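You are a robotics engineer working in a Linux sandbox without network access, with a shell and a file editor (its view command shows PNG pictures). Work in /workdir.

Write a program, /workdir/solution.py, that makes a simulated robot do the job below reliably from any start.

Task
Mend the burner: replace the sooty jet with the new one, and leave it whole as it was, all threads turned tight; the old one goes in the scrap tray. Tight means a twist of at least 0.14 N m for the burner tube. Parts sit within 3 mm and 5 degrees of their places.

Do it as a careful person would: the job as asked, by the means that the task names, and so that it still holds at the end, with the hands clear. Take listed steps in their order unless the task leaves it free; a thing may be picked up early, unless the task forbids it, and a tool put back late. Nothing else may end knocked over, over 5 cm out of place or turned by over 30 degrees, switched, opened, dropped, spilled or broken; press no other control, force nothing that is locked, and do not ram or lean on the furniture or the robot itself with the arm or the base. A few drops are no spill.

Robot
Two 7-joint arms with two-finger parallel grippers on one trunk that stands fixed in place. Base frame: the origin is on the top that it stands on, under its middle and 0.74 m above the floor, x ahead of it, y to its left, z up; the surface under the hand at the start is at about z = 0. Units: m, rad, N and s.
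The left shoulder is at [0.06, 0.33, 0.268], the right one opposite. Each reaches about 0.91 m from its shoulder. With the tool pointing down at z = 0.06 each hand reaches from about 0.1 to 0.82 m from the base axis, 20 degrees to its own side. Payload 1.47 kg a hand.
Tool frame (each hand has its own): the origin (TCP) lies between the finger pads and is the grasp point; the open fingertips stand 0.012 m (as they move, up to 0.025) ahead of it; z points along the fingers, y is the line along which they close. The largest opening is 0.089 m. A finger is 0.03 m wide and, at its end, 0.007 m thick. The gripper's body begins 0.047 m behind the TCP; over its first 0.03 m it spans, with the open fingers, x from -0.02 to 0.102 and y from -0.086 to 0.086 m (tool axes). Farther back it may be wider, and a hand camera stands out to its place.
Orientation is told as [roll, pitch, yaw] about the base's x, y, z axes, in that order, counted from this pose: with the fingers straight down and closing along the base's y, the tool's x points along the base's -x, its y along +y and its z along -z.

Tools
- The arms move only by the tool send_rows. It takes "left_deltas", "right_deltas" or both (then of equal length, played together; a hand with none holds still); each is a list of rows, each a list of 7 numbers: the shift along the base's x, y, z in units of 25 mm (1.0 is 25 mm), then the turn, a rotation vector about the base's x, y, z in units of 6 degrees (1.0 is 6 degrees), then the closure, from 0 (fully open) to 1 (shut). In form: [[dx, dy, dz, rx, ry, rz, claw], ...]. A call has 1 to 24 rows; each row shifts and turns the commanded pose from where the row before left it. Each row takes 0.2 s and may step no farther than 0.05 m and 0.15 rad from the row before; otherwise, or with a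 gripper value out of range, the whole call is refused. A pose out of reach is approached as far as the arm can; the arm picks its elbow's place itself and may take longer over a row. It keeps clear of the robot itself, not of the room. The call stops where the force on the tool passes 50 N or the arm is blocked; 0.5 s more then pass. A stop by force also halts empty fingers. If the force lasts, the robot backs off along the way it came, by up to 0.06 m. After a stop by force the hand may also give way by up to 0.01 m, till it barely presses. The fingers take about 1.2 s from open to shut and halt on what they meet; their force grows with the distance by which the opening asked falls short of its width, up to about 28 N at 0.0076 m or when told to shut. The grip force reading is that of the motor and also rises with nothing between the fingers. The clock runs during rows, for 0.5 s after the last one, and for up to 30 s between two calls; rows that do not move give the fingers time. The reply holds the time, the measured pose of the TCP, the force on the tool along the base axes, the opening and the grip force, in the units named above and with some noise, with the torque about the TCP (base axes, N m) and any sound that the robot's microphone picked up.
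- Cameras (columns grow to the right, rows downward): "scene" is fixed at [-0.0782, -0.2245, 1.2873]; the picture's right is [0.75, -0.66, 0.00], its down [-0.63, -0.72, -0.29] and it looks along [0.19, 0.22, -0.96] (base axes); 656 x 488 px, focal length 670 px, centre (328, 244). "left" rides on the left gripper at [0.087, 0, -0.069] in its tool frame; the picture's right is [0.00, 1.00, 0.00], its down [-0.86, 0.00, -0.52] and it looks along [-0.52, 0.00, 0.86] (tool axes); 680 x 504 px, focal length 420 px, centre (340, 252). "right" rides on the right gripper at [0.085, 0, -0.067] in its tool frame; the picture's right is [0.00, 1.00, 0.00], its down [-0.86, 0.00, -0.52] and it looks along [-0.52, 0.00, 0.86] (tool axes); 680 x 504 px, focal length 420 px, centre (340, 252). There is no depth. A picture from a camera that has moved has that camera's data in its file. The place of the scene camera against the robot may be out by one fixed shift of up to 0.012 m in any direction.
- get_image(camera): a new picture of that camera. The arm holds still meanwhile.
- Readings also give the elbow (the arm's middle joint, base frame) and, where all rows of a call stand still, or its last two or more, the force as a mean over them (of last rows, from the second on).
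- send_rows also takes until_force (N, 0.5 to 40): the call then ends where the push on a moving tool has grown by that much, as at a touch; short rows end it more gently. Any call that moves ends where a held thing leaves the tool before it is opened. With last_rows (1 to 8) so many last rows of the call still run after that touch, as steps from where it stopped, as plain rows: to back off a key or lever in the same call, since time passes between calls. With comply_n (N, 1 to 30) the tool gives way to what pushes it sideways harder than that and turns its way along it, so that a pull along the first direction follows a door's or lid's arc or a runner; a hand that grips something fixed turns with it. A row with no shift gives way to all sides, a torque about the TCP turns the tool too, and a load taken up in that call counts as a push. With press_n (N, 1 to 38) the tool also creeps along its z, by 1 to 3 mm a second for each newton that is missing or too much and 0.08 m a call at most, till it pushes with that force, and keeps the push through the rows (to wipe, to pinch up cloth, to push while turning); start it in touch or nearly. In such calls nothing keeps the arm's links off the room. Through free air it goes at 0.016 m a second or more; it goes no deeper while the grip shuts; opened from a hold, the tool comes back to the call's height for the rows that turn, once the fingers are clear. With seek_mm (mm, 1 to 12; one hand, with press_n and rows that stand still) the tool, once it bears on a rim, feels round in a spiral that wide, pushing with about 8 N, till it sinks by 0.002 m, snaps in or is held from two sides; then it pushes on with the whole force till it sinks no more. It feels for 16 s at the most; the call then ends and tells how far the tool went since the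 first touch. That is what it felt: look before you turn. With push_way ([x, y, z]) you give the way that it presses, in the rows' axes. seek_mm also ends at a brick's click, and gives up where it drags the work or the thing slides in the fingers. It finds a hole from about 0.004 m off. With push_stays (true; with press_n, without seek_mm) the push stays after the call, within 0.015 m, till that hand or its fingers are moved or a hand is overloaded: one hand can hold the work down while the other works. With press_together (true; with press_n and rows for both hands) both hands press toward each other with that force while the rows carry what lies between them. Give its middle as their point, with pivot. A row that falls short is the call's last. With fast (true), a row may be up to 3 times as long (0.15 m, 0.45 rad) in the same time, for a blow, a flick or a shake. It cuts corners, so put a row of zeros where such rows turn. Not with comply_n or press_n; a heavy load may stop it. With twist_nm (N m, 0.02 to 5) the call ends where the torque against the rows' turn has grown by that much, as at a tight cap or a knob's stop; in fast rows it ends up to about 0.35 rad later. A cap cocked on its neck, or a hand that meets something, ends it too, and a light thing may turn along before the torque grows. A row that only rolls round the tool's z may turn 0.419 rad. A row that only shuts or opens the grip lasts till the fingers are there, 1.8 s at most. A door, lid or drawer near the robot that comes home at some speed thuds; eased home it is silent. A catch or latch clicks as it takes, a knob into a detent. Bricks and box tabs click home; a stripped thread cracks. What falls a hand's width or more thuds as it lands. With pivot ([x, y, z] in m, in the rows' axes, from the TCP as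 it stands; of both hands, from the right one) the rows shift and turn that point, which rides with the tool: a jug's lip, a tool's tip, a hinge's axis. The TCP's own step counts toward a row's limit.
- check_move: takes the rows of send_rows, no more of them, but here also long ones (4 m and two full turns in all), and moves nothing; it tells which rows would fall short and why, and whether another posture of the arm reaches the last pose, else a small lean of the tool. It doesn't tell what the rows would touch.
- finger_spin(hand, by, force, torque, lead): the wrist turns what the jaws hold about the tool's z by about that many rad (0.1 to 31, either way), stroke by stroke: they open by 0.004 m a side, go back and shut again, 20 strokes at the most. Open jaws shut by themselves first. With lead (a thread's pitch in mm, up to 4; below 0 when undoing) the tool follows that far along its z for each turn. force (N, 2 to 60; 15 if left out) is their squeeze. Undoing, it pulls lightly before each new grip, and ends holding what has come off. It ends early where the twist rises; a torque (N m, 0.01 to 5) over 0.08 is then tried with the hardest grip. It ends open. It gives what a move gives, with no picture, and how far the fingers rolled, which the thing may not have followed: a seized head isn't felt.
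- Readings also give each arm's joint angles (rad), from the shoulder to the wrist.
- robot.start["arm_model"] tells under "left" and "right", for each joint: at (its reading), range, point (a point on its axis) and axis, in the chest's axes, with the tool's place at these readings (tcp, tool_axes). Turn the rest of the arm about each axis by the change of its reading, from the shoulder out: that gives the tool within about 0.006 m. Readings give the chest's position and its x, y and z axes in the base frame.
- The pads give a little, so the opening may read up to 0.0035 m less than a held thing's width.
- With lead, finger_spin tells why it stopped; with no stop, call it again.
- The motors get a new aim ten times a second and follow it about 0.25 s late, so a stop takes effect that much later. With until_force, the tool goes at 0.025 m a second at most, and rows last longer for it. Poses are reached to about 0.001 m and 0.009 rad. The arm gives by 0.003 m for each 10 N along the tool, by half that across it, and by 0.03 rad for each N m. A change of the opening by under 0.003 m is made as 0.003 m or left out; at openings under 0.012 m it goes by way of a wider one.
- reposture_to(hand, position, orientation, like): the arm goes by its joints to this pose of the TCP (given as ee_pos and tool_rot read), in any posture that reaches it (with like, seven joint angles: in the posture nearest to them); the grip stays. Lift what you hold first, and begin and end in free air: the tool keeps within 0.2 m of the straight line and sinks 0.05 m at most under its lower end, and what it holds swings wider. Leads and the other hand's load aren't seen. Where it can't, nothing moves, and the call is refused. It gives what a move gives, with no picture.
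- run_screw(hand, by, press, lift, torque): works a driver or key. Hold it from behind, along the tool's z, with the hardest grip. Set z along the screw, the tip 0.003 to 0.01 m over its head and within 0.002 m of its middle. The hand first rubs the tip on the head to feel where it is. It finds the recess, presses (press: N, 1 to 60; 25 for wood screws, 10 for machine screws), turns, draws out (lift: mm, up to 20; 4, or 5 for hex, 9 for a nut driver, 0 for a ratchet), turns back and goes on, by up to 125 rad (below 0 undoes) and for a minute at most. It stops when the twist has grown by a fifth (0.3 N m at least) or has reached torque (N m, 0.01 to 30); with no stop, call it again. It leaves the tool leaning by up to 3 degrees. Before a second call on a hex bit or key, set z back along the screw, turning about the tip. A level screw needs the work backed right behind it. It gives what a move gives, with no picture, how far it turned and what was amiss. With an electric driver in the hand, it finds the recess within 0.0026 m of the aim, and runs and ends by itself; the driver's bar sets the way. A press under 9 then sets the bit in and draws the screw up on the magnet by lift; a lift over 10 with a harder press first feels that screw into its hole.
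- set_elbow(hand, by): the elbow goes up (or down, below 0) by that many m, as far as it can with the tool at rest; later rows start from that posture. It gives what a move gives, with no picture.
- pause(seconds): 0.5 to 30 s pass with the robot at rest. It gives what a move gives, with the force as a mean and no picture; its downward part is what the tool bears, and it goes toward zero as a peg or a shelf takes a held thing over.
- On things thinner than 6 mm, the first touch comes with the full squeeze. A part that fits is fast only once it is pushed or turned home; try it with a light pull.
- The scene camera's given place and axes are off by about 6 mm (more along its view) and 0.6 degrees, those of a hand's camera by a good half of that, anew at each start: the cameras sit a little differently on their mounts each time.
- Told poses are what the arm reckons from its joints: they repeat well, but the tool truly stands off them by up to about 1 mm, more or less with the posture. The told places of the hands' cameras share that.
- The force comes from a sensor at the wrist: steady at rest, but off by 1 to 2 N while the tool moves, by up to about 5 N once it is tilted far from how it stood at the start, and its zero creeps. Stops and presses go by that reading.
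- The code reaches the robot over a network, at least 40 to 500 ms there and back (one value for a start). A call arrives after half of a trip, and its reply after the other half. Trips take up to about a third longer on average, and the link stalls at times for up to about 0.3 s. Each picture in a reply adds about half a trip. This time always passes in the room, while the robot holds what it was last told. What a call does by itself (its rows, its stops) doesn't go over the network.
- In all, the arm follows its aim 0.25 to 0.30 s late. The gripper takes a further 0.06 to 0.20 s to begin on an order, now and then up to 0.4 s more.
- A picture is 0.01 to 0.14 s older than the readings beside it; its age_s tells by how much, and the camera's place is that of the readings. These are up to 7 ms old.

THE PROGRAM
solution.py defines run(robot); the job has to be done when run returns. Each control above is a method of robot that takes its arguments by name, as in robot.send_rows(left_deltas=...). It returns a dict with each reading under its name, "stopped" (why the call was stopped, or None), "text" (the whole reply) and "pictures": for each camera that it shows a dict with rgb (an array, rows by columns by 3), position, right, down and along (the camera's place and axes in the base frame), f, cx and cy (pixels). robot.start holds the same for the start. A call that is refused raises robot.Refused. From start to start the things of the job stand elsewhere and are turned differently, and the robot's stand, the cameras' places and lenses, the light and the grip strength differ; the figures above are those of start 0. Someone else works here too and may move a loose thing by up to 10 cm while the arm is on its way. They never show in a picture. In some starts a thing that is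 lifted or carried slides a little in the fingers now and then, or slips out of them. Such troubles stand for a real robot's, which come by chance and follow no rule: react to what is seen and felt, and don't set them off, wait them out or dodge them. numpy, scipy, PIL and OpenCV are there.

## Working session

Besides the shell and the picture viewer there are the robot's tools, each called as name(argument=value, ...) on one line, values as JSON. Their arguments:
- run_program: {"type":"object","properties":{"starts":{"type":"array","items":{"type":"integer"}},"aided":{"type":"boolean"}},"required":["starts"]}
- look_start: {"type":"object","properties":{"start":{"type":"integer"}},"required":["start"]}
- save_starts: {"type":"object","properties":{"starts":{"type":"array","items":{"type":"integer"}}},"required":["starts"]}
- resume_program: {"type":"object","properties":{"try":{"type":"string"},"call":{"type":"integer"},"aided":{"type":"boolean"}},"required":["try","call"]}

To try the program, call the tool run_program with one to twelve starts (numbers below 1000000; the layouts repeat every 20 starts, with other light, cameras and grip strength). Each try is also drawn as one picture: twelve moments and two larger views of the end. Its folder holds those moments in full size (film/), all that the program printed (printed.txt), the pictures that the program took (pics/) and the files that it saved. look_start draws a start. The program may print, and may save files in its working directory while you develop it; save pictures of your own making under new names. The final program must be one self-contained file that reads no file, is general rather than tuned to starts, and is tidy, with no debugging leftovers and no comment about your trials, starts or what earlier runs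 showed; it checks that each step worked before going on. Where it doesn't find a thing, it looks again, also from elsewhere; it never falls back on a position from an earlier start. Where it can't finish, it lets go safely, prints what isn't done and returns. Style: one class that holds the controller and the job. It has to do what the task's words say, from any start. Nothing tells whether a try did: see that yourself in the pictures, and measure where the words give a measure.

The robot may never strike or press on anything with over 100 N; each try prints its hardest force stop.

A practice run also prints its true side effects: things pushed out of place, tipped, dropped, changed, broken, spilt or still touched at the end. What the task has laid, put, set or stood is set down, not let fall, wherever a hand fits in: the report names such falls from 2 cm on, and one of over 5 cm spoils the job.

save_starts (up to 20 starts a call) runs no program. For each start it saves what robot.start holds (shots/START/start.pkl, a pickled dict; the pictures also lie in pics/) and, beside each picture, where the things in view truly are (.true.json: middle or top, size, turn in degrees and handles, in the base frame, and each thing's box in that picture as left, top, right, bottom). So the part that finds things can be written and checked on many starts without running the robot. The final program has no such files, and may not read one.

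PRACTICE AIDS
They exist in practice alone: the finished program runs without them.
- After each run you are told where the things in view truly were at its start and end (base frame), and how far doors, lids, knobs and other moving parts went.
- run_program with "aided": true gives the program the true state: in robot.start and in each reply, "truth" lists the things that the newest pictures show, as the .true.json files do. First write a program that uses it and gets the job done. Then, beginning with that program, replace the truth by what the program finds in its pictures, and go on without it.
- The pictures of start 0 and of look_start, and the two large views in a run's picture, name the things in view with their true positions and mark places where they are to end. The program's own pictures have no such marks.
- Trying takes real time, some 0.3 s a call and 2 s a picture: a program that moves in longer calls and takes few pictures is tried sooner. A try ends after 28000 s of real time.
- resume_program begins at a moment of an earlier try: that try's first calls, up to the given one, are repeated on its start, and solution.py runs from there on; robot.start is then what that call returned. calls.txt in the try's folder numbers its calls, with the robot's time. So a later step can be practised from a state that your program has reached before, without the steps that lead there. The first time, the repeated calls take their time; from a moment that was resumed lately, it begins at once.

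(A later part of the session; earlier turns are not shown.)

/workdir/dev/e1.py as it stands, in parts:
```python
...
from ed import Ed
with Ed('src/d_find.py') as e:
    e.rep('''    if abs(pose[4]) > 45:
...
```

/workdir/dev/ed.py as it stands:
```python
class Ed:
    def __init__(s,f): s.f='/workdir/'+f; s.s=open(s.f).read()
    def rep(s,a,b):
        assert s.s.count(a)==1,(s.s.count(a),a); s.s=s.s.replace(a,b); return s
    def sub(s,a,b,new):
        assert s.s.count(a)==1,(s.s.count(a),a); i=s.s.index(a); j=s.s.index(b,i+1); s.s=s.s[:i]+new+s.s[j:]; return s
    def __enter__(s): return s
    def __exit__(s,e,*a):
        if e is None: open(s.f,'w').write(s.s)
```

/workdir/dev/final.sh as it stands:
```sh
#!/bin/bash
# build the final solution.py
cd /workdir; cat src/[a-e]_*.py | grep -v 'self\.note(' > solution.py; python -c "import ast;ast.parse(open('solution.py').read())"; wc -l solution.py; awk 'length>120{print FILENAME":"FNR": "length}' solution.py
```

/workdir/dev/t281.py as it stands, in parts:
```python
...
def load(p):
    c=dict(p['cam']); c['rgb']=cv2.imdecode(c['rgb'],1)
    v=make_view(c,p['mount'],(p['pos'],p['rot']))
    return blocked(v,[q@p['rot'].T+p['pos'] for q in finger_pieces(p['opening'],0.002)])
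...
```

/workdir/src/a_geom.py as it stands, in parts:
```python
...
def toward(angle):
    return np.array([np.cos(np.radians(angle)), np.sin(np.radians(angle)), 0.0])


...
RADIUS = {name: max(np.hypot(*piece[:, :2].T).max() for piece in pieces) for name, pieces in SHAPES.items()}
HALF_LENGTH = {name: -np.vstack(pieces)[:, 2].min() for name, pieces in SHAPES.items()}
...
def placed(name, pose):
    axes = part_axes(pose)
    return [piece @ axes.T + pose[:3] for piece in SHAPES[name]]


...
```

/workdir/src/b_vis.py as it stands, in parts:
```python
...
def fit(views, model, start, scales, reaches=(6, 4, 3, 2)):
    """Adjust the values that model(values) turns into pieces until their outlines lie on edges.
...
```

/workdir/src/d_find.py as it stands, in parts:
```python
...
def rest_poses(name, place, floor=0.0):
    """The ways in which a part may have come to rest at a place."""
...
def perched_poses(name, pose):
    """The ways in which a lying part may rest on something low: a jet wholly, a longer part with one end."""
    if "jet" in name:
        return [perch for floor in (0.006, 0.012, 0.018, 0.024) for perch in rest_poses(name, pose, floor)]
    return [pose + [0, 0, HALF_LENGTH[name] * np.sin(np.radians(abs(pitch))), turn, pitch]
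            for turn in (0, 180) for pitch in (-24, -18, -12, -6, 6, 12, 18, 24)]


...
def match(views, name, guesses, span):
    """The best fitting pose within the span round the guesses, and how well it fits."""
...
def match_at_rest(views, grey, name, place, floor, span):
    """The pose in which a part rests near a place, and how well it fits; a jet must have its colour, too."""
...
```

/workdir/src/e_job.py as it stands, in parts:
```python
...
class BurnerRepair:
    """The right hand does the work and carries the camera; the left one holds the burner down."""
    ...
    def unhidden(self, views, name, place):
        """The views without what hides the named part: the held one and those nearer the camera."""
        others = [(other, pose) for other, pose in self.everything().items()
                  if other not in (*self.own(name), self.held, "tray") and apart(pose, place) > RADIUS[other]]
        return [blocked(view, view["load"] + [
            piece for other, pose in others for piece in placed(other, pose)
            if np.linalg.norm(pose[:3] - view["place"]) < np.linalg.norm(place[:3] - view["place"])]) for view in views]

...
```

```bash
cd /workdir; cat > /tmp/fix.py <<'EOF'
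import sys; sys.path.insert(0,'dev')
from ed import Ed
with Ed('src/d_find.py') as e:
    e.rep('''    return [pose + [0, 0, HALF_LENGTH[name] * np.sin(np.radians(abs(pitch))), turn, pitch]
            for turn in (0, 180) for pitch in (-24, -18, -12, -6, 6, 12, 18, 24)]
''','''    return [pose + [0, 0, toward(slope) @ [RADIUS[name], HALF_LENGTH[name], 0] - RADIUS[name], turn, sense * slope]
            for turn in (0, 180) for sense in (1, -1) for slope in range(6, 43, 6)]
''')
EOF
python /tmp/fix.py
cat > dev/t274.py <<'EOF'
exec(open('dev/t281.py').read().split("if __name__")[0])
import re
for s in (261,274):
    d=pickle.load(open(f'runs/088_start{s}/data.pkl','rb')); L=open(f'runs/088_start{s}/log.txt').read().split('\n'); pics=[]; n=0
    for l in L:
        m=re.search(r' pic (\d+)$',l)
        if m: pics.append(int(m[1]))
        m=re.search(r'# find (tube|shield) \[([^\]]*)\] q=([\d.]+) err \[([^\]]*)\]',l)
        if m and float(m[3])>0 and n<11:
            n+=1; p=np.array(m[2].split(),float)*[1e-3,1e-3,1e-3,1,1]
            V=[load(d['pics'][i]) for i in pics[-2:]]
            pose,q=match_at_rest(V,d['grey'],m[1],p,0.0,0.008)
            print(s,m[1],pics[-2:],'old',m[2],m[3],'err',m[4],'| new',pose*[1e3,1e3,1e3,1,1],round(q,2),flush=True)
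EOF
time python dev/t274.py
```

```text
261 shield [26, 27] old 268.1 204.2  30.   90.1   0.  0.31 err  -70.9  129.2 -122.  | new [258.6 203.8  27.   90.9   0. ] 0.26
261 shield [36, 37] old 267.9 204.4  30.   90.3   0.  0.29 err  -71.1  129.4 -122.  | new [266.7 204.3  27.   90.2   0. ] 0.32
261 shield [46, 47] old 267.7 204.2  30.   90.    0.  0.31 err  -71.3  129.2 -122.  | new [258.  204.1  27.   89.8   0. ] 0.28
261 shield [61, 62] old 241.7 199.   30.  252.5   0.  0.23 err  -6.3   1.  -10.  | new [246.2 197.3  37.   77.2 -12. ] 0.28
261 shield [63, 64] old 247.9 202.2  30.   88.3   0.  0.27 err  -0.1   4.2 -10.  | new [249.4 202.6  27.   89.4   0. ] 0.27
261 shield [73, 74] old 244.8 198.8  35.3  79.8  -6.  0.40 err -3.2  0.8 -4.7 | new [243.9 198.8  32.2 439.5  -6. ] 0.36
261 tube [97, 98] old 364.5 -11.5  15.5 301.2   0.  0.25 err  -3.5   5.5 -24.5 | new [366.3 -16.2  38.3 301.8 -42. ] 0.34
261 tube [99, 100] old 291.7 203.3  18.5  90.9   0.  0.23 err -76.3 220.3 -21.5 | new [291.1 206.7  15.5  90.7   0. ] 0.28
261 tube [101, 102] old 261.5 177.9  18.5  -1.3   0.  0.27 err -106.5  194.9  -21.5 | new [268.2 176.4  15.5  -0.6   0. ] 0.25
261 tube [111, 112] old 351.    4.1  40.    0.   90.  0.35 err -17.   21.1   0.  | new [351.2   3.5  40.    0.   90. ] 0.22
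261 tube [113, 114] old 290.  202.3  18.5  88.3   0.  0.29 err -78.  219.3 -21.5 | new [289.1 202.4  15.5  88.6   0. ] 0.29
274 shield [29, 30] old 271.1 148.   27.   59.1   0.  0.51 err  0.1 -1.  -1.  | new [271.2 148.   27.   59.1   0. ] 0.47
274 tube [49, 50] old 421.9  83.   15.5 122.4   0.  0.41 err  1.9  0.  -0.5 | new [422.1  83.1  15.5 122.5   0. ] 0.4
274 tube [51, 52] old 266.3 228.8  18.5 181.2   0.  0.21 err -153.7  145.8    2.5 | new [266.  227.3  15.5 180.8   0. ] 0.24
274 tube [53, 54] old 291.1 250.6  18.5  89.4   0.  0.30 err -128.9  167.6    2.5 | new [289.4 249.9  15.5  88.8   0. ] 0.28
274 tube [63, 64] old 422.2  83.   15.5 122.3   0.  0.42 err  2.2 -0.  -0.5 | new [422.2  83.   15.5 122.3   0. ] 0.42
274 tube [81, 82] old 290.8 256.4  18.5  88.3   0.  0.29 err  92.8 122.4 -15.5 | new [290.5 258.4  15.5 269.    0. ] 0.3
274 tube [83, 84] old 199.1 132.2  31.8 496.4 -24.  0.35 err  1.1 -1.8 -2.2 | new [197.1 129.2  27.1 496.3 -18. ] 0.35
274 tube [84, 85] old  375.1 -392.4   15.5   92.3    0.  0.25 err  177.1 -526.4  -18.5 | new [ 367.4 -389.6   15.5   91.2    0. ] 0.27
274 tube [94, 95] old 289.2 254.6  18.5  88.9   0.  0.25 err  91.2 120.6 -15.5 | new [290.9 263.4  15.5  88.9   0. ] 0.3
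274 tube [96, 97] old 272.6 230.7  18.5 180.2   0.  0.21 err  74.6  96.7 -15.5 | new [265.9 228.9  15.5   0.7   0. ] 0.25
274 tube [98, 99] old 198.1 129.8  27.9 137.3 -18.  0.33 err  0.1 -4.2 -6.1 | new [190.7 128.5  15.5 122.1   0. ] 0.25
real	0m11.956s
user	0m11.910s
sys	0m0.204s
```

```bash
cd /workdir; cat > dev/t274.py <<'EOF'
exec(open('dev/t281.py').read().split("if __name__")[0])
import re
for s in (261,274):
    d=pickle.load(open(f'runs/088_start{s}/data.pkl','rb')); L=open(f'runs/088_start{s}/log.txt').read().split('\n'); pics=[]; n=0
    for l in L:
        m=re.search(r' pic (\d+)$',l)
        if m: pics.append(int(m[1]))
        m=re.search(r'# find (tube|shield) \[([^\]]*)\] q=([\d.]+) err \[([^\]]*)\]',l)
        if m and float(m[3])>0 and n<17:
            n+=1; p=np.array(m[2].split(),float)*[1e-3,1e-3,1e-3,1,1]; name=m[1]
            P=[d['pics'][i] for i in pics[-2:]]; V=[load(q) for q in P]
            j=BurnerRepair.__new__(BurnerRepair); j.parts=dict(P[0]['parts']); j.fitted=P[0]['fitted']; j.held=None; j.knob=d.get('knob',0)
            for v in V: v['load']=[]
            V=j.unhidden(V,name,p)
            pose,q=match_at_rest(V,d['grey'],name,p,0.0,0.008)
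            flat=match(V,name,rest_poses(name,p),0.008)
            pp,qq=match(V,name,perched_poses(name,flat[0]*[1,1,0,1,0]+[0,0,RADIUS[name],0,0]),0.016)
            p3,q3=fit(V,lambda v:placed(name,v),pp,[0.002,0.002,0.002,6,8],(3,2,2))
            print(s,name,'old',m[3],'err',m[4],'| new',pose*[1e3,1e3,1e3,1,1],round(q,2),'| wide',round(qq,2),p3*[1e3,1e3,1e3,1,1],round(q3,2),flush=True)
EOF
time python dev/t274.py
```

```text
261 shield old 0.31 err  -70.9  129.2 -122.  | new [258.6 203.8  27.   90.9   0. ] 0.26 | wide 0.28 [259.7 197.4  31.2 271.2   5.2] 0.32
261 shield old 0.29 err  -71.1  129.4 -122.  | new [266.7 204.3  27.   90.2   0. ] 0.32 | wide 0.28 [259.1 197.5  30.9 270.4   5.4] 0.31
261 shield old 0.31 err  -71.3  129.2 -122.  | new [258.  204.1  27.   89.8   0. ] 0.28 | wide 0.28 [259.5 197.5  30.9 271.6   5.8] 0.3
261 shield old 0.23 err  -6.3   1.  -10.  | new [246.2 197.3  37.   77.2 -12. ] 0.28 | wide 0.28 [246.4 193.5  39.9 259.8   9.3] 0.43
261 shield old 0.27 err  -0.1   4.2 -10.  | new [249.4 202.6  27.   89.4   0. ] 0.27 | wide 0.26 [248.4 204.1  42.2  87.1  17.2] 0.28
261 shield old 0.40 err -3.2  0.8 -4.7 | new [243.9 198.8  32.2 439.5  -6. ] 0.36 | wide 0.36 [244.1 194.9  35.6 259.7   5.8] 0.4
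261 tube old 0.25 err  -3.5   5.5 -24.5 | new [366.3 -17.4  38.3 303.8 -42. ] 0.44 | wide 0.44 [366.5 -17.7  38.9 304.2 -43. ] 0.47
261 tube old 0.23 err -76.3 220.3 -21.5 | new [291.1 206.7  15.5  90.7   0. ] 0.28 | wide 0.28 [293.3 203.9  20.3 271.6   5.4] 0.28
261 tube old 0.27 err -106.5  194.9  -21.5 | new [268.2 176.4  15.5  -0.6   0. ] 0.25 | wide 0.25 [262.1 177.7  19.4   0.6  -5.9] 0.25
261 tube old 0.35 err -17.   21.1   0.  | new [351.2   3.5  40.    0.   90. ] 0.22 | wide 0.23 [352.8  -8.3  36.6 180.8  36.7] 0.22
261 tube old 0.29 err -78.  219.3 -21.5 | new [289.1 202.4  15.5  88.6   0. ] 0.29 | wide 0.27 [290.  202.2  18.2  87.9   1.4] 0.3
261 tube old 0.23 err -103.   196.9  -21.5 | new [264.4 179.5  19.6  -3.3   6. ] 0.24 | wide 0.24 [264.6 179.6  19.9  -3.3   5.3] 0.24
261 tube old 0.22 err -21.4  -3.3 -24.5 | new [345.6 -26.3  15.5 343.1   0. ] 0.22 | wide 0.23 [360.9 -26.3  27.8 345.6 -19. ] 0.25
261 tube old 0.30 err -78.7 228.8 -21.5 | new [290.8 210.8  15.5  89.4   0. ] 0.23 | wide 0.25 [289.4 210.9  18.   89.4   2. ] 0.31
261 tube old 0.22 err -10.5   8.3 -24.5 | new [364.1  -1.8  15.5 300.2   0. ] 0.24 | wide 0.34 [366.7 -13.8  38.6 300.  -42.7] 0.35
261 tube old 0.27 err -78.6 230.8 -21.5 | new [288.5 207.7  15.5 270.3   0. ] 0.28 | wide 0.29 [289.9 206.6  19.4 450.9  -6.9] 0.29
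261 tube old 0.29 err -12.   10.8 -24.5 | new [356.   -6.3  15.5 314.7   0. ] 0.28 | wide 0.32 [362.1 -17.   38.6 311.8 -42.1] 0.34
274 shield old 0.51 err  0.1 -1.  -1.  | new [271.2 148.   27.   59.1   0. ] 0.51 | wide 0.37 [271.1 148.3  28.9  58.9   1.3] 0.49
274 tube old 0.41 err  1.9  0.  -0.5 | new [422.1  83.1  15.5 122.5   0. ] 0.4 | wide 0.46 [420.8  82.7  21.2 125.1   9.5] 0.5
274 tube old 0.21 err -153.7  145.8    2.5 | new [266.  227.3  15.5 180.8   0. ] 0.24 | wide 0.21 [265.7 229.   18.5 363.5   5.6] 0.22
274 tube old 0.30 err -128.9  167.6    2.5 | new [289.4 249.9  15.5  88.8   0. ] 0.28 | wide 0.26 [290.5 253.7  19.8  88.1  -4.5] 0.28
274 tube old 0.42 err  2.2 -0.  -0.5 | new [422.2  83.   15.5 122.3   0. ] 0.42 | wide 0.37 [422.2  83.3  16.8 122.1   1.7] 0.44
274 tube old 0.29 err  92.8 122.4 -15.5 | new [290.5 258.4  15.5 269.    0. ] 0.3 | wide 0.3 [292.2 258.2  18.8 448.7  -5.6] 0.32
274 tube old 0.35 err  1.1 -1.8 -2.2 | new [197.1 129.2  27.1 496.3 -18. ] 0.35 | wide 0.35 [197.4 128.8  26.9 497.4 -21. ] 0.37
274 tube old 0.25 err  177.1 -526.4  -18.5 | new [ 367.4 -389.6   15.5   91.2    0. ] 0.27 | wide 0.3 [ 368.7 -387.2   19.2   88.1    6.6] 0.3
274 tube old 0.25 err  91.2 120.6 -15.5 | new [290.9 263.4  15.5  88.9   0. ] 0.3 | wide 0.26 [291.7 262.8  19.3 269.5  -6.3] 0.26
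274 tube old 0.21 err  74.6  96.7 -15.5 | new [265.9 228.9  15.5   0.7   0. ] 0.25 | wide 0.21 [271.3 230.9  18.5 180.   -4.4] 0.21
274 tube old 0.33 err  0.1 -4.2 -6.1 | new [190.7 128.5  15.5 122.1   0. ] 0.25 | wide 0.26 [196.9 128.   23.2 124.3   9.6] 0.26
274 tube old 0.21 err  92.2 129.4 -15.5 | new [290.9 263.3  15.5 270.9   0. ] 0.29 | wide 0.25 [291.7 251.8  20.  449.8  -5.9] 0.25
274 tube old 0.22 err  68.6  96.8 -15.5 | new [266.4 231.5  15.5  -1.8   0. ] 0.24 | wide 0.21 [271.8 230.6  18.2 179.8  -3.5] 0.22
274 tube old 0.23 err  -3.   -1.2 -18.5 | new [195.  132.8  15.5 119.6   0. ] 0.23 | wide 0.25 [191.7 128.6  19.6 121.   -4.5] 0.26
274 tube old 0.29 err  92.6 125.3 -15.5 | new [288.9 264.1  15.5  89.3   0. ] 0.28 | wide 0.28 [292.  256.   19.4  88.9  -6.4] 0.29
274 tube old 0.25 err  91.3 121.4 -15.5 | new [290.8 261.8  15.5  88.9   0. ] 0.29 | wide 0.25 [291.4 262.3  18.6  87.8   6.2] 0.26
274 tube old 0.35 err  0.9 -1.4 -2.2 | new [198.9 131.5  30.4 495.9 -24. ] 0.33 | wide 0.33 [198.9 131.6  30.7 496.2 -24.6] 0.34
real	0m53.060s
user	0m54.251s
sys	0m1.032s
```

```bash
cd /workdir; dev/final.sh; cp solution.py dev/final_3.py; python -m pyflakes solution.py 2>/dev/null
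```

```text
1923 solution.py
```

run_program(starts=[296,297,298,299,300,301,302,303,304,305,306,307])

```text
start 296: the program ran to its end; ended at 376 s after 261 calls; force stops 0; side effects: none; picture: runs/089_start296/film.png
truly, at the start (base frame, m): wind shield middle [0.335, 0.145, 0.109], turned -90.0 degrees; new jet middle [0.221, -0.048, 0.006], turned -104.0 degrees; burner tube middle [0.335, 0.145, 0.104], turned -90.0 degrees; scrap tray top [0.265, 0.305, 0.004], turned -90.0 degrees; burner leaflet middle [0.616, 0.111, 0.133], turned -90.0 degrees; small gas can middle [0.315, -0.135, 0.07], turned -90.0 degrees; bench burner middle [0.335, 0.145, 0.038], turned -90.0 degrees; scrap tray middle [0.265, 0.305, 0.009], turned -90.0 degrees; refill leaflet middle [0.614, -0.345, 0.133], turned -90.0 degrees
truly, at the end (base frame, m): wind shield middle [0.334, 0.144, 0.109], turned -90.0 degrees; burner tube middle [0.334, 0.145, 0.104], turned 161.0 degrees; sooty jet middle [0.264, 0.306, 0.019], turned -89.0 degrees; scrap tray top [0.265, 0.305, 0.004], turned -90.0 degrees; bench burner middle [0.334, 0.145, 0.038], turned -90.0 degrees; scrap tray middle [0.265, 0.305, 0.009], turned -90.0 degrees; burner leaflet middle [0.616, 0.111, 0.133], turned -90.0 degrees; small gas can middle [0.315, -0.135, 0.07], turned -90.0 degrees
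The burner is mended.

start 297: the program ran to its end; ended at 479 s after 310 calls; force stops 0; side effects: none; picture: runs/089_start297/film.png
truly, at the start (base frame, m): wind shield middle [0.285, 0.045, 0.109], turned -90.0 degrees; new jet middle [0.229, -0.159, 0.006], turned -23.0 degrees; burner tube middle [0.285, 0.045, 0.104], turned -90.0 degrees; scrap tray top [0.215, 0.205, 0.004], turned -90.0 degrees; burner leaflet middle [0.497, 0.166, 0.133], turned -93.0 degrees; small gas can middle [0.265, -0.235, 0.07], turned -90.0 degrees; bench burner middle [0.285, 0.045, 0.038], turned -90.0 degrees; scrap tray middle [0.215, 0.205, 0.009], turned -90.0 degrees; thumbtack middle [0.195, -0.315, 0.016], turned -90.0 degrees; thumbtack middle [0.195, -0.355, 0.016], turned -90.0 degrees; refill leaflet middle [0.564, -0.445, 0.133], turned -90.0 degrees; thumbtack middle [0.195, -0.395, 0.016], turned -90.0 degrees
truly, at the end (base frame, m): wind shield middle [0.283, 0.041, 0.109], turned -90.0 degrees; burner tube middle [0.283, 0.042, 0.104], turned -143.0 degrees; sooty jet middle [0.207, 0.227, 0.01], turned 35.0 degrees; scrap tray top [0.215, 0.206, 0.004], turned -90.0 degrees; bench burner middle [0.283, 0.042, 0.038], turned -88.0 degrees; burner leaflet middle [0.497, 0.166, 0.133], turned -93.0 degrees; scrap tray middle [0.215, 0.206, 0.009], turned -90.0 degrees; small gas can middle [0.265, -0.235, 0.07], turned -90.0 degrees
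Setback: the fingers met something on the way down to the new jet.
The burner is mended.

start 298: the program ran to its end; ended at 729 s after 482 calls; force stops 0; side effects: none; picture: runs/089_start298/film.png
truly, at the start (base frame, m): wind shield middle [0.285, 0.045, 0.109], turned -90.0 degrees; new jet middle [0.369, 0.012, 0.006], turned -11.0 degrees; burner tube middle [0.285, 0.045, 0.104], turned -90.0 degrees; scrap tray top [0.215, 0.205, 0.004], turned -90.0 degrees; burner leaflet middle [0.504, 0.003, 0.133], turned -91.0 degrees; bench burner middle [0.285, 0.045, 0.038], turned -90.0 degrees; small gas can middle [0.265, -0.235, 0.07], turned -90.0 degrees; scrap tray middle [0.215, 0.205, 0.009], turned -90.0 degrees; refill leaflet middle [0.564, -0.445, 0.133], turned -90.0 degrees; thumbtack middle [0.195, -0.315, 0.016], turned -90.0 degrees
truly, at the end (base frame, m): wind shield middle [0.281, 0.04, 0.109], turned -88.0 degrees; new jet middle [0.281, 0.041, 0.081], turned -92.0 degrees; burner tube middle [0.28, 0.041, 0.104], turned 27.0 degrees; sooty jet middle [0.216, 0.204, 0.019], turned -90.0 degrees; scrap tray top [0.215, 0.206, 0.004], turned -90.0 degrees; bench burner middle [0.28, 0.041, 0.038], turned -87.0 degrees; burner leaflet middle [0.504, 0.003, 0.133], turned -91.0 degrees; scrap tray middle [0.215, 0.206, 0.009], turned -90.0 degrees; small gas can middle [0.265, -0.235, 0.07], turned -90.0 degrees
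Setback: the shield slipped out of the fingers.
Setback: the new jet is not where it was.
Setback: the tube slipped out of the fingers.
Setback: the fingers met something on the way down to the tube.
Setback: the right hand did not get where it was sent.
The burner is mended.

start 299: the program ran to its end; ended at 444 s after 273 calls; force stops 0; side effects: none; picture: runs/089_start299/film.png
truly, at the start (base frame, m): wind shield middle [0.285, 0.045, 0.109], turned -90.0 degrees; new jet middle [0.331, -0.112, 0.006], turned -135.0 degrees; burner tube middle [0.285, 0.045, 0.104], turned -90.0 degrees; scrap tray top [0.215, 0.205, 0.004], turned -90.0 degrees; small gas can middle [0.265, -0.235, 0.07], turned -90.0 degrees; burner leaflet middle [0.566, 0.137, 0.133], turned -89.0 degrees; bench burner middle [0.285, 0.045, 0.038], turned -90.0 degrees; scrap tray middle [0.215, 0.205, 0.009], turned -90.0 degrees; thumbtack middle [0.195, -0.315, 0.016], turned -90.0 degrees
truly, at the end (base frame, m): wind shield middle [0.28, 0.041, 0.109], turned -90.0 degrees; burner tube middle [0.28, 0.042, 0.104], turned 164.0 degrees; sooty jet middle [0.201, 0.221, 0.01], turned -162.0 degrees; scrap tray top [0.215, 0.205, 0.004], turned -90.0 degrees; bench burner middle [0.28, 0.042, 0.038], turned -88.0 degrees; scrap tray middle [0.215, 0.205, 0.009], turned -90.0 degrees; burner leaflet middle [0.566, 0.137, 0.133], turned -89.0 degrees; small gas can middle [0.265, -0.235, 0.07], turned -90.0 degrees
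The burner is mended.

start 300: the program ran to its end; ended at 413 s after 276 calls; force stops 0; side effects: none; picture: runs/089_start300/film.png
truly, at the start (base frame, m): wind shield middle [0.285, 0.045, 0.109], turned -90.0 degrees; new jet middle [0.113, -0.131, 0.006], turned -45.0 degrees; burner tube middle [0.285, 0.045, 0.104], turned -90.0 degrees; scrap tray top [0.215, 0.205, 0.004], turned -90.0 degrees; burner leaflet middle [0.538, 0.105, 0.133], turned -84.0 degrees; scrap tray middle [0.215, 0.205, 0.009], turned -90.0 degrees; bench burner middle [0.285, 0.045, 0.038], turned -90.0 degrees; small gas can middle [0.265, -0.235, 0.07], turned -90.0 degrees
truly, at the end (base frame, m): wind shield middle [0.281, 0.04, 0.109], turned -91.0 degrees; burner tube middle [0.281, 0.04, 0.104], turned 137.0 degrees; sooty jet middle [0.215, 0.201, 0.019], turned -89.0 degrees; scrap tray top [0.215, 0.205, 0.004], turned -90.0 degrees; bench burner middle [0.281, 0.04, 0.038], turned -91.0 degrees; burner leaflet middle [0.538, 0.105, 0.133], turned -84.0 degrees; scrap tray middle [0.215, 0.205, 0.009], turned -90.0 degrees; small gas can middle [0.265, -0.235, 0.07], turned -90.0 degrees
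The burner is mended.

start 301: the program ran to its end; ended at 452 s after 274 calls; force stops 0; side effects: none; picture: runs/089_start301/film.png
truly, at the start (base frame, m): wind shield middle [0.335, 0.045, 0.109], turned -90.0 degrees; new jet middle [0.343, -0.051, 0.006], turned -127.0 degrees; burner tube middle [0.335, 0.045, 0.104], turned -90.0 degrees; scrap tray top [0.265, 0.205, 0.004], turned -90.0 degrees; small gas can middle [0.315, -0.235, 0.07], turned -90.0 degrees; scrap tray middle [0.265, 0.205, 0.009], turned -90.0 degrees; bench burner middle [0.335, 0.045, 0.038], turned -90.0 degrees; burner leaflet middle [0.574, 0.03, 0.133], turned -101.0 degrees; thumbtack middle [0.245, -0.315, 0.016], turned -90.0 degrees; thumbtack middle [0.245, -0.355, 0.016], turned -90.0 degrees
truly, at the end (base frame, m): wind shield middle [0.332, 0.042, 0.109], turned 151.0 degrees; burner tube middle [0.331, 0.042, 0.104], turned 141.0 degrees; sooty jet middle [0.263, 0.229, 0.01], turned 26.0 degrees; scrap tray top [0.265, 0.205, 0.004], turned -90.0 degrees; bench burner middle [0.331, 0.042, 0.038], turned -88.0 degrees; burner leaflet middle [0.574, 0.03, 0.133], turned -101.0 degrees; scrap tray middle [0.265, 0.205, 0.009], turned -90.0 degrees; small gas can middle [0.315, -0.235, 0.07], turned -90.0 degrees
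The burner is mended.

start 302: the program ran to its end; ended at 452 s after 278 calls; force stops 0; side effects: none; picture: runs/089_start302/film.png
truly, at the start (base frame, m): wind shield middle [0.235, 0.095, 0.109], turned -90.0 degrees; new jet middle [0.245, 0.173, 0.006], turned 110.0 degrees; burner tube middle [0.235, 0.095, 0.104], turned -90.0 degrees; scrap tray top [0.165, 0.255, 0.004], turned -90.0 degrees; burner leaflet middle [0.487, 0.201, 0.133], turned -95.0 degrees; bench burner middle [0.235, 0.095, 0.038], turned -90.0 degrees; scrap tray middle [0.165, 0.255, 0.009], turned -90.0 degrees
truly, at the end (base frame, m): wind shield middle [0.233, 0.091, 0.109], turned -90.0 degrees; burner tube middle [0.233, 0.091, 0.104], turned 79.0 degrees; sooty jet middle [0.187, 0.242, 0.01], turned 81.0 degrees; scrap tray top [0.165, 0.255, 0.004], turned -90.0 degrees; bench burner middle [0.233, 0.091, 0.038], turned -90.0 degrees; burner leaflet middle [0.487, 0.201, 0.133], turned -95.0 degrees; scrap tray middle [0.165, 0.255, 0.009], turned -90.0 degrees; small gas can middle [0.215, -0.185, 0.07], turned -90.0 degrees
The burner is mended.

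start 303: the program ran to its end; ended at 419 s after 284 calls; force stops 0; side effects: none; picture: runs/089_start303/film.png
truly, at the start (base frame, m): wind shield middle [0.285, 0.045, 0.109], turned -90.0 degrees; new jet middle [0.33, -0.106, 0.006], turned 105.0 degrees; burner tube middle [0.285, 0.045, 0.104], turned -90.0 degrees; scrap tray top [0.215, 0.205, 0.004], turned -90.0 degrees; burner leaflet middle [0.495, 0.092, 0.133], turned -86.0 degrees; small gas can middle [0.265, -0.235, 0.07], turned -90.0 degrees; scrap tray middle [0.215, 0.205, 0.009], turned -90.0 degrees; bench burner middle [0.285, 0.045, 0.038], turned -90.0 degrees; thumbtack middle [0.195, -0.315, 0.016], turned -90.0 degrees; thumbtack middle [0.195, -0.355, 0.016], turned -90.0 degrees
truly, at the end (base frame, m): wind shield middle [0.284, 0.043, 0.109], turned -90.0 degrees; burner tube middle [0.284, 0.043, 0.104], turned 86.0 degrees; sooty jet middle [0.192, 0.21, 0.01], turned 64.0 degrees; scrap tray top [0.215, 0.205, 0.004], turned -90.0 degrees; bench burner middle [0.284, 0.043, 0.038], turned -89.0 degrees; burner leaflet middle [0.495, 0.092, 0.133], turned -86.0 degrees; scrap tray middle [0.215, 0.205, 0.009], turned -90.0 degrees; small gas can middle [0.265, -0.235, 0.07], turned -90.0 degrees
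The burner is mended.

start 304: the program ran to its end; ended at 422 s after 280 calls; force stops 0; side effects: none; picture: runs/089_start304/film.png
truly, at the start (base frame, m): wind shield middle [0.285, 0.045, 0.109], turned -90.0 degrees; new jet middle [0.079, -0.051, 0.006], turned -153.0 degrees; burner tube middle [0.285, 0.045, 0.104], turned -90.0 degrees; scrap tray top [0.215, 0.205, 0.004], turned -90.0 degrees; burner leaflet middle [0.53, 0.017, 0.133], turned -85.0 degrees; bench burner middle [0.285, 0.045, 0.038], turned -90.0 degrees; small gas can middle [0.265, -0.235, 0.07], turned -90.0 degrees; scrap tray middle [0.215, 0.205, 0.009], turned -90.0 degrees
truly, at the end (base frame, m): wind shield middle [0.284, 0.044, 0.109], turned 31.0 degrees; burner tube middle [0.284, 0.044, 0.104], turned 143.0 degrees; sooty jet middle [0.215, 0.228, 0.01], turned 12.0 degrees; scrap tray top [0.215, 0.205, 0.004], turned -90.0 degrees; bench burner middle [0.284, 0.044, 0.038], turned -90.0 degrees; burner leaflet middle [0.53, 0.017, 0.133], turned -85.0 degrees; scrap tray middle [0.215, 0.205, 0.009], turned -90.0 degrees
The burner is mended.

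start 305: the program ran to its end; ended at 391 s after 267 calls; force stops 0; side effects: none; picture: runs/089_start305/film.png
truly, at the start (base frame, m): wind shield middle [0.335, 0.045, 0.109], turned -90.0 degrees; new jet middle [0.366, -0.158, 0.006], turned 160.0 degrees; burner tube middle [0.335, 0.045, 0.104], turned -90.0 degrees; scrap tray top [0.21, -0.001, 0.004], turned 19.0 degrees; small gas can middle [0.315, -0.235, 0.07], turned -90.0 degrees; bench burner middle [0.335, 0.045, 0.038], turned -90.0 degrees; burner leaflet middle [0.583, 0.115, 0.133], turned -81.0 degrees; scrap tray middle [0.21, -0.001, 0.009], turned 19.0 degrees
truly, at the end (base frame, m): wind shield middle [0.335, 0.042, 0.109], turned -90.0 degrees; new jet middle [0.335, 0.043, 0.081], turned -66.0 degrees; burner tube middle [0.335, 0.043, 0.104], turned 162.0 degrees; sooty jet middle [0.219, 0.021, 0.01], turned 13.0 degrees; scrap tray top [0.21, -0.001, 0.004], turned 19.0 degrees; bench burner middle [0.335, 0.043, 0.038], turned -90.0 degrees; scrap tray middle [0.21, -0.001, 0.009], turned 19.0 degrees; burner leaflet middle [0.583, 0.115, 0.133], turned -81.0 degrees; small gas can middle [0.315, -0.235, 0.07], turned -90.0 degrees
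The burner is mended.

start 306: the program ran to its end; ended at 1172 s after 972 calls; force stops 0; side effects: none; picture: runs/089_start306/film.png
truly, at the start (base frame, m): wind shield middle [0.335, 0.145, 0.109], turned -90.0 degrees; new jet middle [0.066, 0.158, 0.006], turned 38.0 degrees; burner tube middle [0.335, 0.145, 0.104], turned -90.0 degrees; scrap tray top [0.265, 0.305, 0.004], turned -90.0 degrees; burner leaflet middle [0.509, 0.117, 0.133], turned -89.0 degrees; small gas can middle [0.315, -0.135, 0.07], turned -90.0 degrees; bench burner middle [0.335, 0.145, 0.038], turned -90.0 degrees; scrap tray middle [0.265, 0.305, 0.009], turned -90.0 degrees; refill leaflet middle [0.614, -0.345, 0.133], turned -90.0 degrees
truly, at the end (base frame, m): wind shield middle [0.333, 0.138, 0.109], turned -90.0 degrees; burner tube middle [0.333, 0.139, 0.104], turned 72.0 degrees; sooty jet middle [0.264, 0.305, 0.019], turned -57.0 degrees; scrap tray top [0.265, 0.305, 0.004], turned -90.0 degrees; burner leaflet middle [0.509, 0.117, 0.133], turned -89.0 degrees; bench burner middle [0.333, 0.139, 0.038], turned -89.0 degrees; scrap tray middle [0.265, 0.305, 0.009], turned -90.0 degrees; small gas can middle [0.315, -0.135, 0.07], turned -90.0 degrees
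Setback: the tube slipped out of the fingers.
The burner is mended.

start 307: the program ran to its end; ended at 399 s after 275 calls; force stops 0; side effects: none; picture: runs/089_start307/film.png
truly, at the start (base frame, m): wind shield middle [0.335, 0.145, 0.109], turned -90.0 degrees; new jet middle [0.083, 0.141, 0.006], turned 170.0 degrees; burner tube middle [0.335, 0.145, 0.104], turned -90.0 degrees; scrap tray top [0.265, 0.305, 0.004], turned -90.0 degrees; burner leaflet middle [0.561, 0.114, 0.133], turned -90.0 degrees; bench burner middle [0.335, 0.145, 0.038], turned -90.0 degrees; small gas can middle [0.315, -0.135, 0.07], turned -90.0 degrees; scrap tray middle [0.265, 0.305, 0.009], turned -90.0 degrees
truly, at the end (base frame, m): wind shield middle [0.333, 0.145, 0.109], turned -90.0 degrees; burner tube middle [0.332, 0.144, 0.104], turned 101.0 degrees; sooty jet middle [0.263, 0.304, 0.019], turned -59.0 degrees; scrap tray top [0.265, 0.306, 0.004], turned -90.0 degrees; bench burner middle [0.332, 0.144, 0.038], turned -90.0 degrees; burner leaflet middle [0.561, 0.114, 0.133], turned -90.0 degrees; scrap tray middle [0.265, 0.306, 0.009], turned -90.0 degrees
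The burner is mended.
```

```bash
cd /workdir; ls runs/089_start298 runs/089_start298/film; sed -n 1,6p runs/089_start298/calls.txt | cut -c1-300; grep -n -i "twist\|torque" runs/089_start296/calls.txt | tail -5 | cut -c1-300; cat runs/089_start298/printed.txt
```

```text
runs/089_start298:
calls.txt
film
film.png
pics
printed.txt
solution.py

runs/089_start298/film:
00_0s.png
01_38s.png
02_65s.png
03_103s.png
04_130s.png
05_179s.png
06_225s.png
07_315s.png
08_393s.png
09_552s.png
10_648s.png
11_729s.png
1 0.8 s send_rows
2 1.9 s send_rows
3 5.7 s send_rows
4 7.6 s send_rows
5 7.7 s get_image
6 10.4 s send_rows
Setback: the shield slipped out of the fingers.
Setback: the new jet is not where it was.
Setback: the tube slipped out of the fingers.
Setback: the fingers met something on the way down to the tube.
Setback: the right hand did not get where it was sent.
The burner is mended.
```

View /workdir/runs/089_start298/film.png

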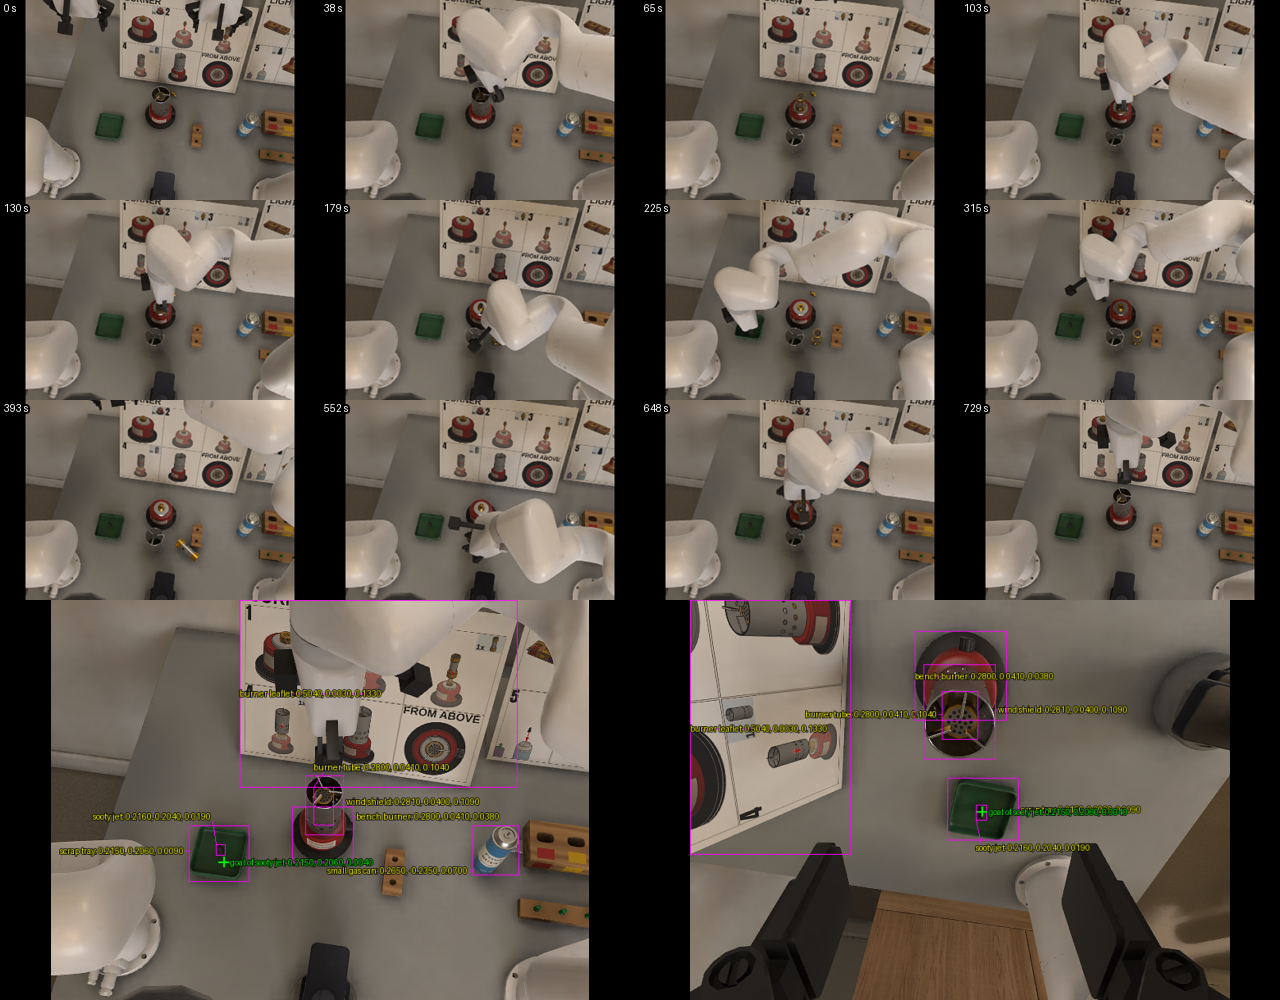

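View /workdir/runs/089_start306/film.png

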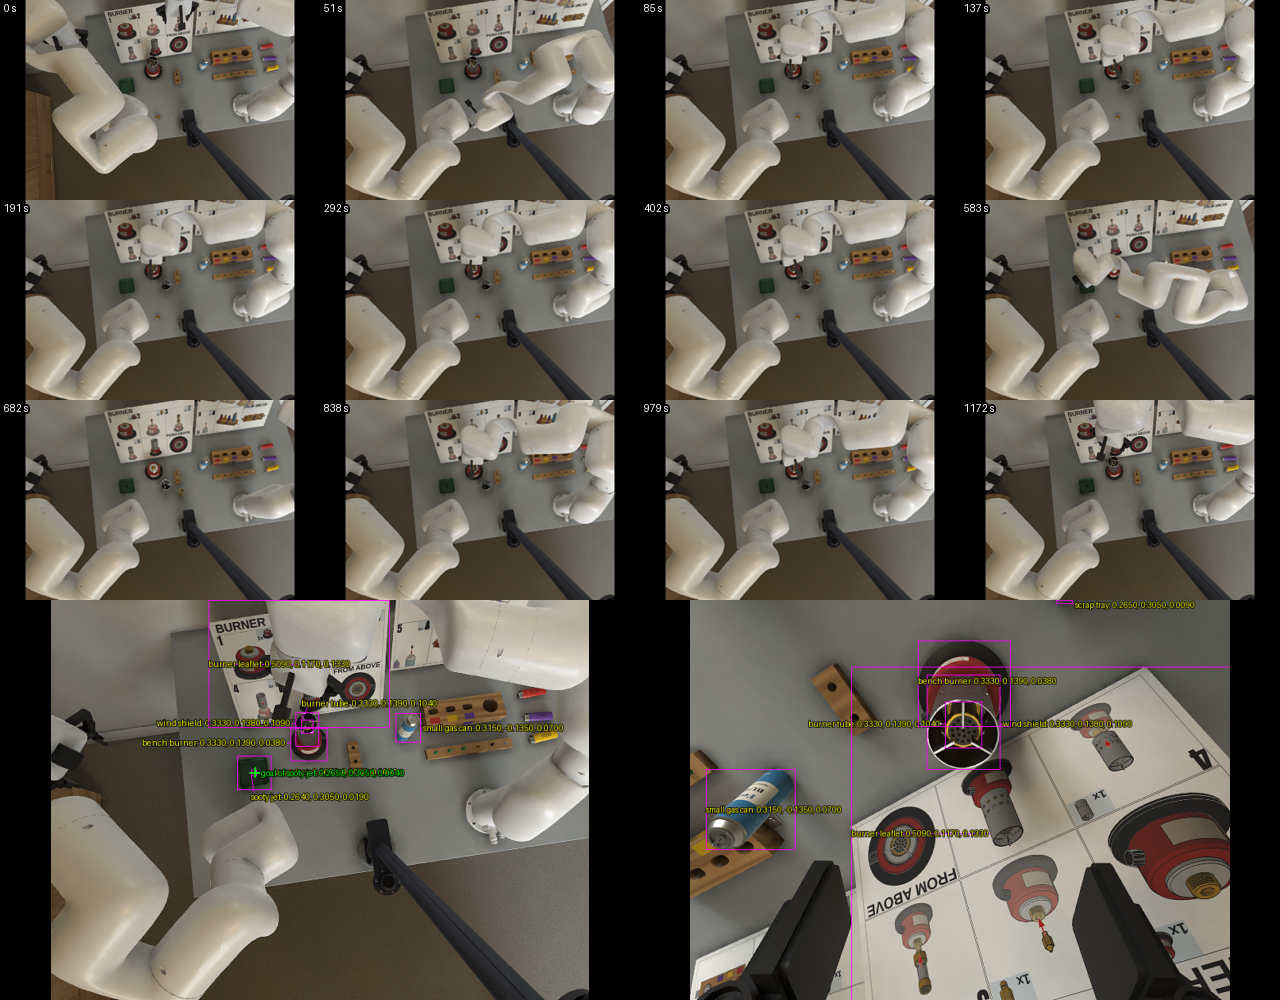

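```bash
cd /workdir; for d in runs/*_start{6,26,46,66,86,106,126,146,166,186,206,226,246,266,286,306}; do [ -f $d/calls.txt ] && echo $d $(tail -1 $d/calls.txt); done 2>/dev/null; sed -n 40,110p runs/089_start306/calls.txt | awk '{printf "%s:%s:%s ", $1,$2,$4} END{print ""}'; tail -25 dev/hook.py; cat src/c_room.py
```

```text
runs/030_start106 38 66.0 s get_image
runs/040_start126 74 82.4 s check_move
runs/042_start146 118 133.5 s pause
runs/043_start146 245 278.9 s send_rows
runs/047_start146 302 420.4 s send_rows
runs/064_start166 345 480.5 s send_rows
runs/066_start186 327 529.9 s send_rows
runs/071_start206 279 435.6 s send_rows
runs/072_start226 357 523.0 s send_rows
runs/074_start266 274 508.7 s send_rows
runs/086_start266 588 1037.4 s get_image
runs/088_start266 457 801.6 s get_image
runs/084_start286 628 779.7 s send_rows
runs/089_start306 972 1172.0 s send_rows
40:62.9:send_rows 41:65.8:send_rows 42:68.0:send_rows 43:68.9:check_move 44:72.2:send_rows 45:73.0:send_rows 46:75.8:send_rows 47:77.0:send_rows 48:78.0:send_rows 49:78.9:send_rows 50:79.0:get_image 51:79.3:check_move 52:81.1:send_rows 53:81.9:send_rows 54:82.0:get_image 55:83.0:send_rows 56:85.1:send_rows 57:86.5:send_rows 58:88.2:send_rows 59:89.2:send_rows 60:90.9:send_rows 61:92.1:send_rows 62:93.2:send_rows 63:93.3:get_image 64:94.2:send_rows 65:95.7:send_rows 66:97.3:send_rows 67:98.6:send_rows 68:100.3:send_rows 69:101.5:send_rows 70:102.6:send_rows 71:102.7:get_image 72:103.6:send_rows 73:105.1:send_rows 74:106.7:send_rows 75:107.8:send_rows 76:109.4:send_rows 77:110.7:send_rows 78:111.7:send_rows 79:111.8:get_image 80:112.8:send_rows 81:114.2:send_rows 82:115.9:send_rows 83:117.0:send_rows 84:118.6:send_rows 85:119.8:send_rows 86:121.1:send_rows 87:121.2:get_image 88:122.1:send_rows 89:123.6:send_rows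 90:125.2:send_rows 91:126.3:send_rows 92:127.9:send_rows 93:129.4:send_rows 94:130.4:send_rows 95:130.5:get_image 96:131.5:send_rows 97:132.9:send_rows 98:134.6:send_rows 99:135.6:send_rows 100:137.3:send_rows 101:138.8:send_rows 102:139.8:send_rows 103:139.9:get_image 104:140.8:send_rows 105:142.3:send_rows 106:144.0:send_rows 107:145.0:send_rows 108:146.7:send_rows 109:147.9:send_rows 110:149.0:send_rows 
        finally: s.loose = False
    loose, drops = False, []
    def clear_away(s, name):
        if CHAOS and not s.held and lies(s.parts[name]): s.take_to_stand(name)
        super().clear_away(name)
    def send(s, hand, rows, **o):
        if s.loose and len(rows) > 3:
            k = RNG.integers(1, len(rows)); s.loose = False; s.drops = s.drops + [s.held]; s.robot.say(f'#! CHAOS drops {s.held}'); print('chaos', s.held)
            w = 1 - min(s.state[hand + '_opening'] + 0.012, FULL_OPENING) / FULL_OPENING
            rows = rows[:k] + [r[:6] + [w] for r in rows[k:k + 3]] + [[0] * 6 + [w]] * max(0, k + 3 - len(rows))
            s.robot.send_rows(**{hand + '_deltas': rows[:24]}, **o); s.sync(hand); rows, o = [s.row(hand)], {}
            ran = super().send(hand, rows); s.sync(hand); return False
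        return super().send(hand, rows, **o)
    def find(s, name, *a):
        try: return super().find(name, *a)
        except Setback as e: s.robot.say(f'#! {e}'); raise
STOP = RESUME = None; CHAOS = 0; DROPS = 1; RNG = np.random.default_rng()
def run(robot):
    tap = Tap(robot); job = tap.job = Dev(tap)
    try: job.run()
    except KeyboardInterrupt: pass
    except Exception: print(traceback.format_exc()[-900:])
    print('t', tap.t)
    open('log.txt', 'w').write('\n'.join(tap.log) + '\n')
    pickle.dump(dict(pics=tap.pics, heights=job.heights, grey=job.grey, parts=job.parts, kept=job.kept_free), open('data.pkl', 'wb'))


# ---------------------------------------------------------------------------------------------
# The table and what stands on it

CELL = 0.005
ROOM_CORNER = np.array([-0.10, -0.45, 0.0])
ROOM_CELLS = np.stack(np.meshgrid(np.arange(170), np.arange(200), [0], indexing="ij"), -1)[:, :, 0]
GROUND = ROOM_CORNER + CELL * ROOM_CELLS
BY_THE_TRUNK = (GROUND[..., 0] < 0.075) & (np.abs(GROUND[..., 1]) < 0.085)
BY_THE_RIGHT_ARM = np.linalg.norm(GROUND[..., :2] - SHOULDERS["right"], axis=2) < 0.13
LEVELS = 60

# Hue, its spread, and least saturation of the parts that have a colour; the old jet is merely dark.
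COLOURS = {"burner": (3, 14, 0.35), "tray": (127, 25, 0.2), "new jet": (42, 10, 0.3), "tube": (42, 10, 0.3)}


def table_colour(views):
    return np.median(np.vstack([view["rgb"][::8, ::8][view["open"][::8, ::8] > 0] for view in views]), axis=0)


def colour_mask(view, grey, name):
    hsv = cv2.cvtColor((view["rgb"] / grey).astype(np.float32), cv2.COLOR_RGB2HSV)
    if name == "old jet":
        return (hsv[..., 2] < 0.45) * ((hsv[..., 1] < 0.2) | (np.abs(wrap(hsv[..., 0] - 20)) < 50)) * view["open"]
    hue, spread, least = COLOURS[name]
    return (np.clip(2 - 2 * np.abs(wrap(hsv[..., 0] - hue)) / spread, 0, 1)
            * np.clip((hsv[..., 1] - least) / 0.15, 0, 1) * (hsv[..., 2] > 0.25) * view["open"])


def smooth_regions(view, grey):
    """The smooth regions of a picture that have the table's colour, each with its own number."""
    rough = np.sqrt(sum(cv2.GaussianBlur(slope, (0, 0), 1.0).mean(2) ** 2 for slope in view["slope"]))
    hsv = cv2.cvtColor((view["rgb"] / grey).astype(np.float32), cv2.COLOR_RGB2HSV)
    smooth = (rough < 0.013) & (cv2.blur(hsv[..., 1], (5, 5)) < 0.2) & (view["open"] > 0)
    labels, _ = ndimage.label(ndimage.binary_erosion(smooth, iterations=3))
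    kept = [label for label in np.flatnonzero(np.bincount(labels.ravel()) > 0.004 * labels.size)
            if 0.6 < np.median(hsv[..., 2][labels == label]) < 1.3]
    return labels * np.isin(labels, kept)


def bare_table(view, regions, known):
    """The pixels that show bare table: the wide regions, and small ones in front of ground known to be bare."""
    in_front = lookup(regions.astype(np.float32), project(view, GROUND))
    table = [label for label in np.unique(regions)[1:] if (regions == label).mean() > 0.08
             or known[in_front == label].sum() > 0.97 * (in_front == label).sum()]
    return ndimage.binary_dilation(np.isin(regions, table), iterations=5).astype(np.uint8)


def carve_heights(views, grey):
    """For each cell of the table the height up to which no picture has shown it to be empty."""
    regions = [smooth_regions(view, grey) for view in views]
    heights = np.full(GROUND.shape[:2], LEVELS * CELL)
    for levels in ([0], CELL * np.arange(LEVELS)[::-1]):
        tables = [bare_table(view, found, heights == 0) for view, found in zip(views, regions)]
        for level in levels:
            empty = sum(lookup(table, project(view, GROUND + level * UP)) for view, table in zip(views, tables))
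            heights[empty > 0] = level
    return heights


def footprints(parts):
    """The cells of the table that the parts cover, with their shadows."""
    cells = np.zeros(GROUND.shape[:2], np.uint8)
    for name, pose in parts.items():
        corners = (np.vstack(placed(name, pose)) - ROOM_CORNER)[:, [1, 0]] / CELL
        cv2.fillConvexPoly(cells, cv2.convexHull(np.round(corners).astype(np.int32)), 1)
    return ndimage.binary_dilation(cells, np.ones((3, 3)), iterations=2)


def erase_parts(heights, parts):
    """Take the parts out of the map, with the thin strips beside them that no picture has shown."""
    covered = footprints(parts)
    heights[covered] = 0
    thin = ~ndimage.binary_opening(heights > 0, np.ones((3, 3)))
    heights[thin & (heights < 0.05) & ndimage.binary_dilation(covered, np.ones((3, 3)), iterations=2)] = 0


def add_robot_stand(heights):
    """Enter the robot's trunk, which hides what is close round it, and the feet of its arms."""
    x, y = GROUND[..., 0], GROUND[..., 1]
    heights[BY_THE_TRUNK] = 0
    heights[np.hypot(x, y) < 0.05] = 0.045
    heights[(x < 0.035) & (np.abs(y) < 0.026)] = 0.13
    for shoulder in SHOULDERS.values():
        foot = np.hypot(x - shoulder[0], y - shoulder[1]) < 0.075
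        heights[foot] = np.maximum(heights[foot], 0.03)


def peaks(score, count, least):
    """Places of the highest local maxima of a map over the table."""
    tops = np.argwhere((score == ndimage.maximum_filter(score, 7)) & (score > least))
    return [GROUND[i, j] for i, j in sorted(tops, key=lambda top: -score[tuple(top)])[:count]]


def blob_map(views, masks, height, radius):
    """How well the pictures agree that a masked blob of this radius is at each place and height."""
    total, seen = 0.0, 0.0
    for view, mask in zip(views, masks):
        pixels = project(view, GROUND + height * UP)
        size = radius * view["f"] / (view["place"][2] - height)
        small = cv2.resize(mask.astype(np.float32), None, fx=0.5, fy=0.5, interpolation=cv2.INTER_AREA)
        blob = cv2.GaussianBlur(small, (0, 0), size / 3) - cv2.GaussianBlur(small, (0, 0), size)
        visible = lookup(view["open"], pixels)
        total, seen = total + np.sqrt(np.maximum(lookup(blob, pixels / 2), 0)) * visible, seen + visible
    return total / (seen + 0.5)
```

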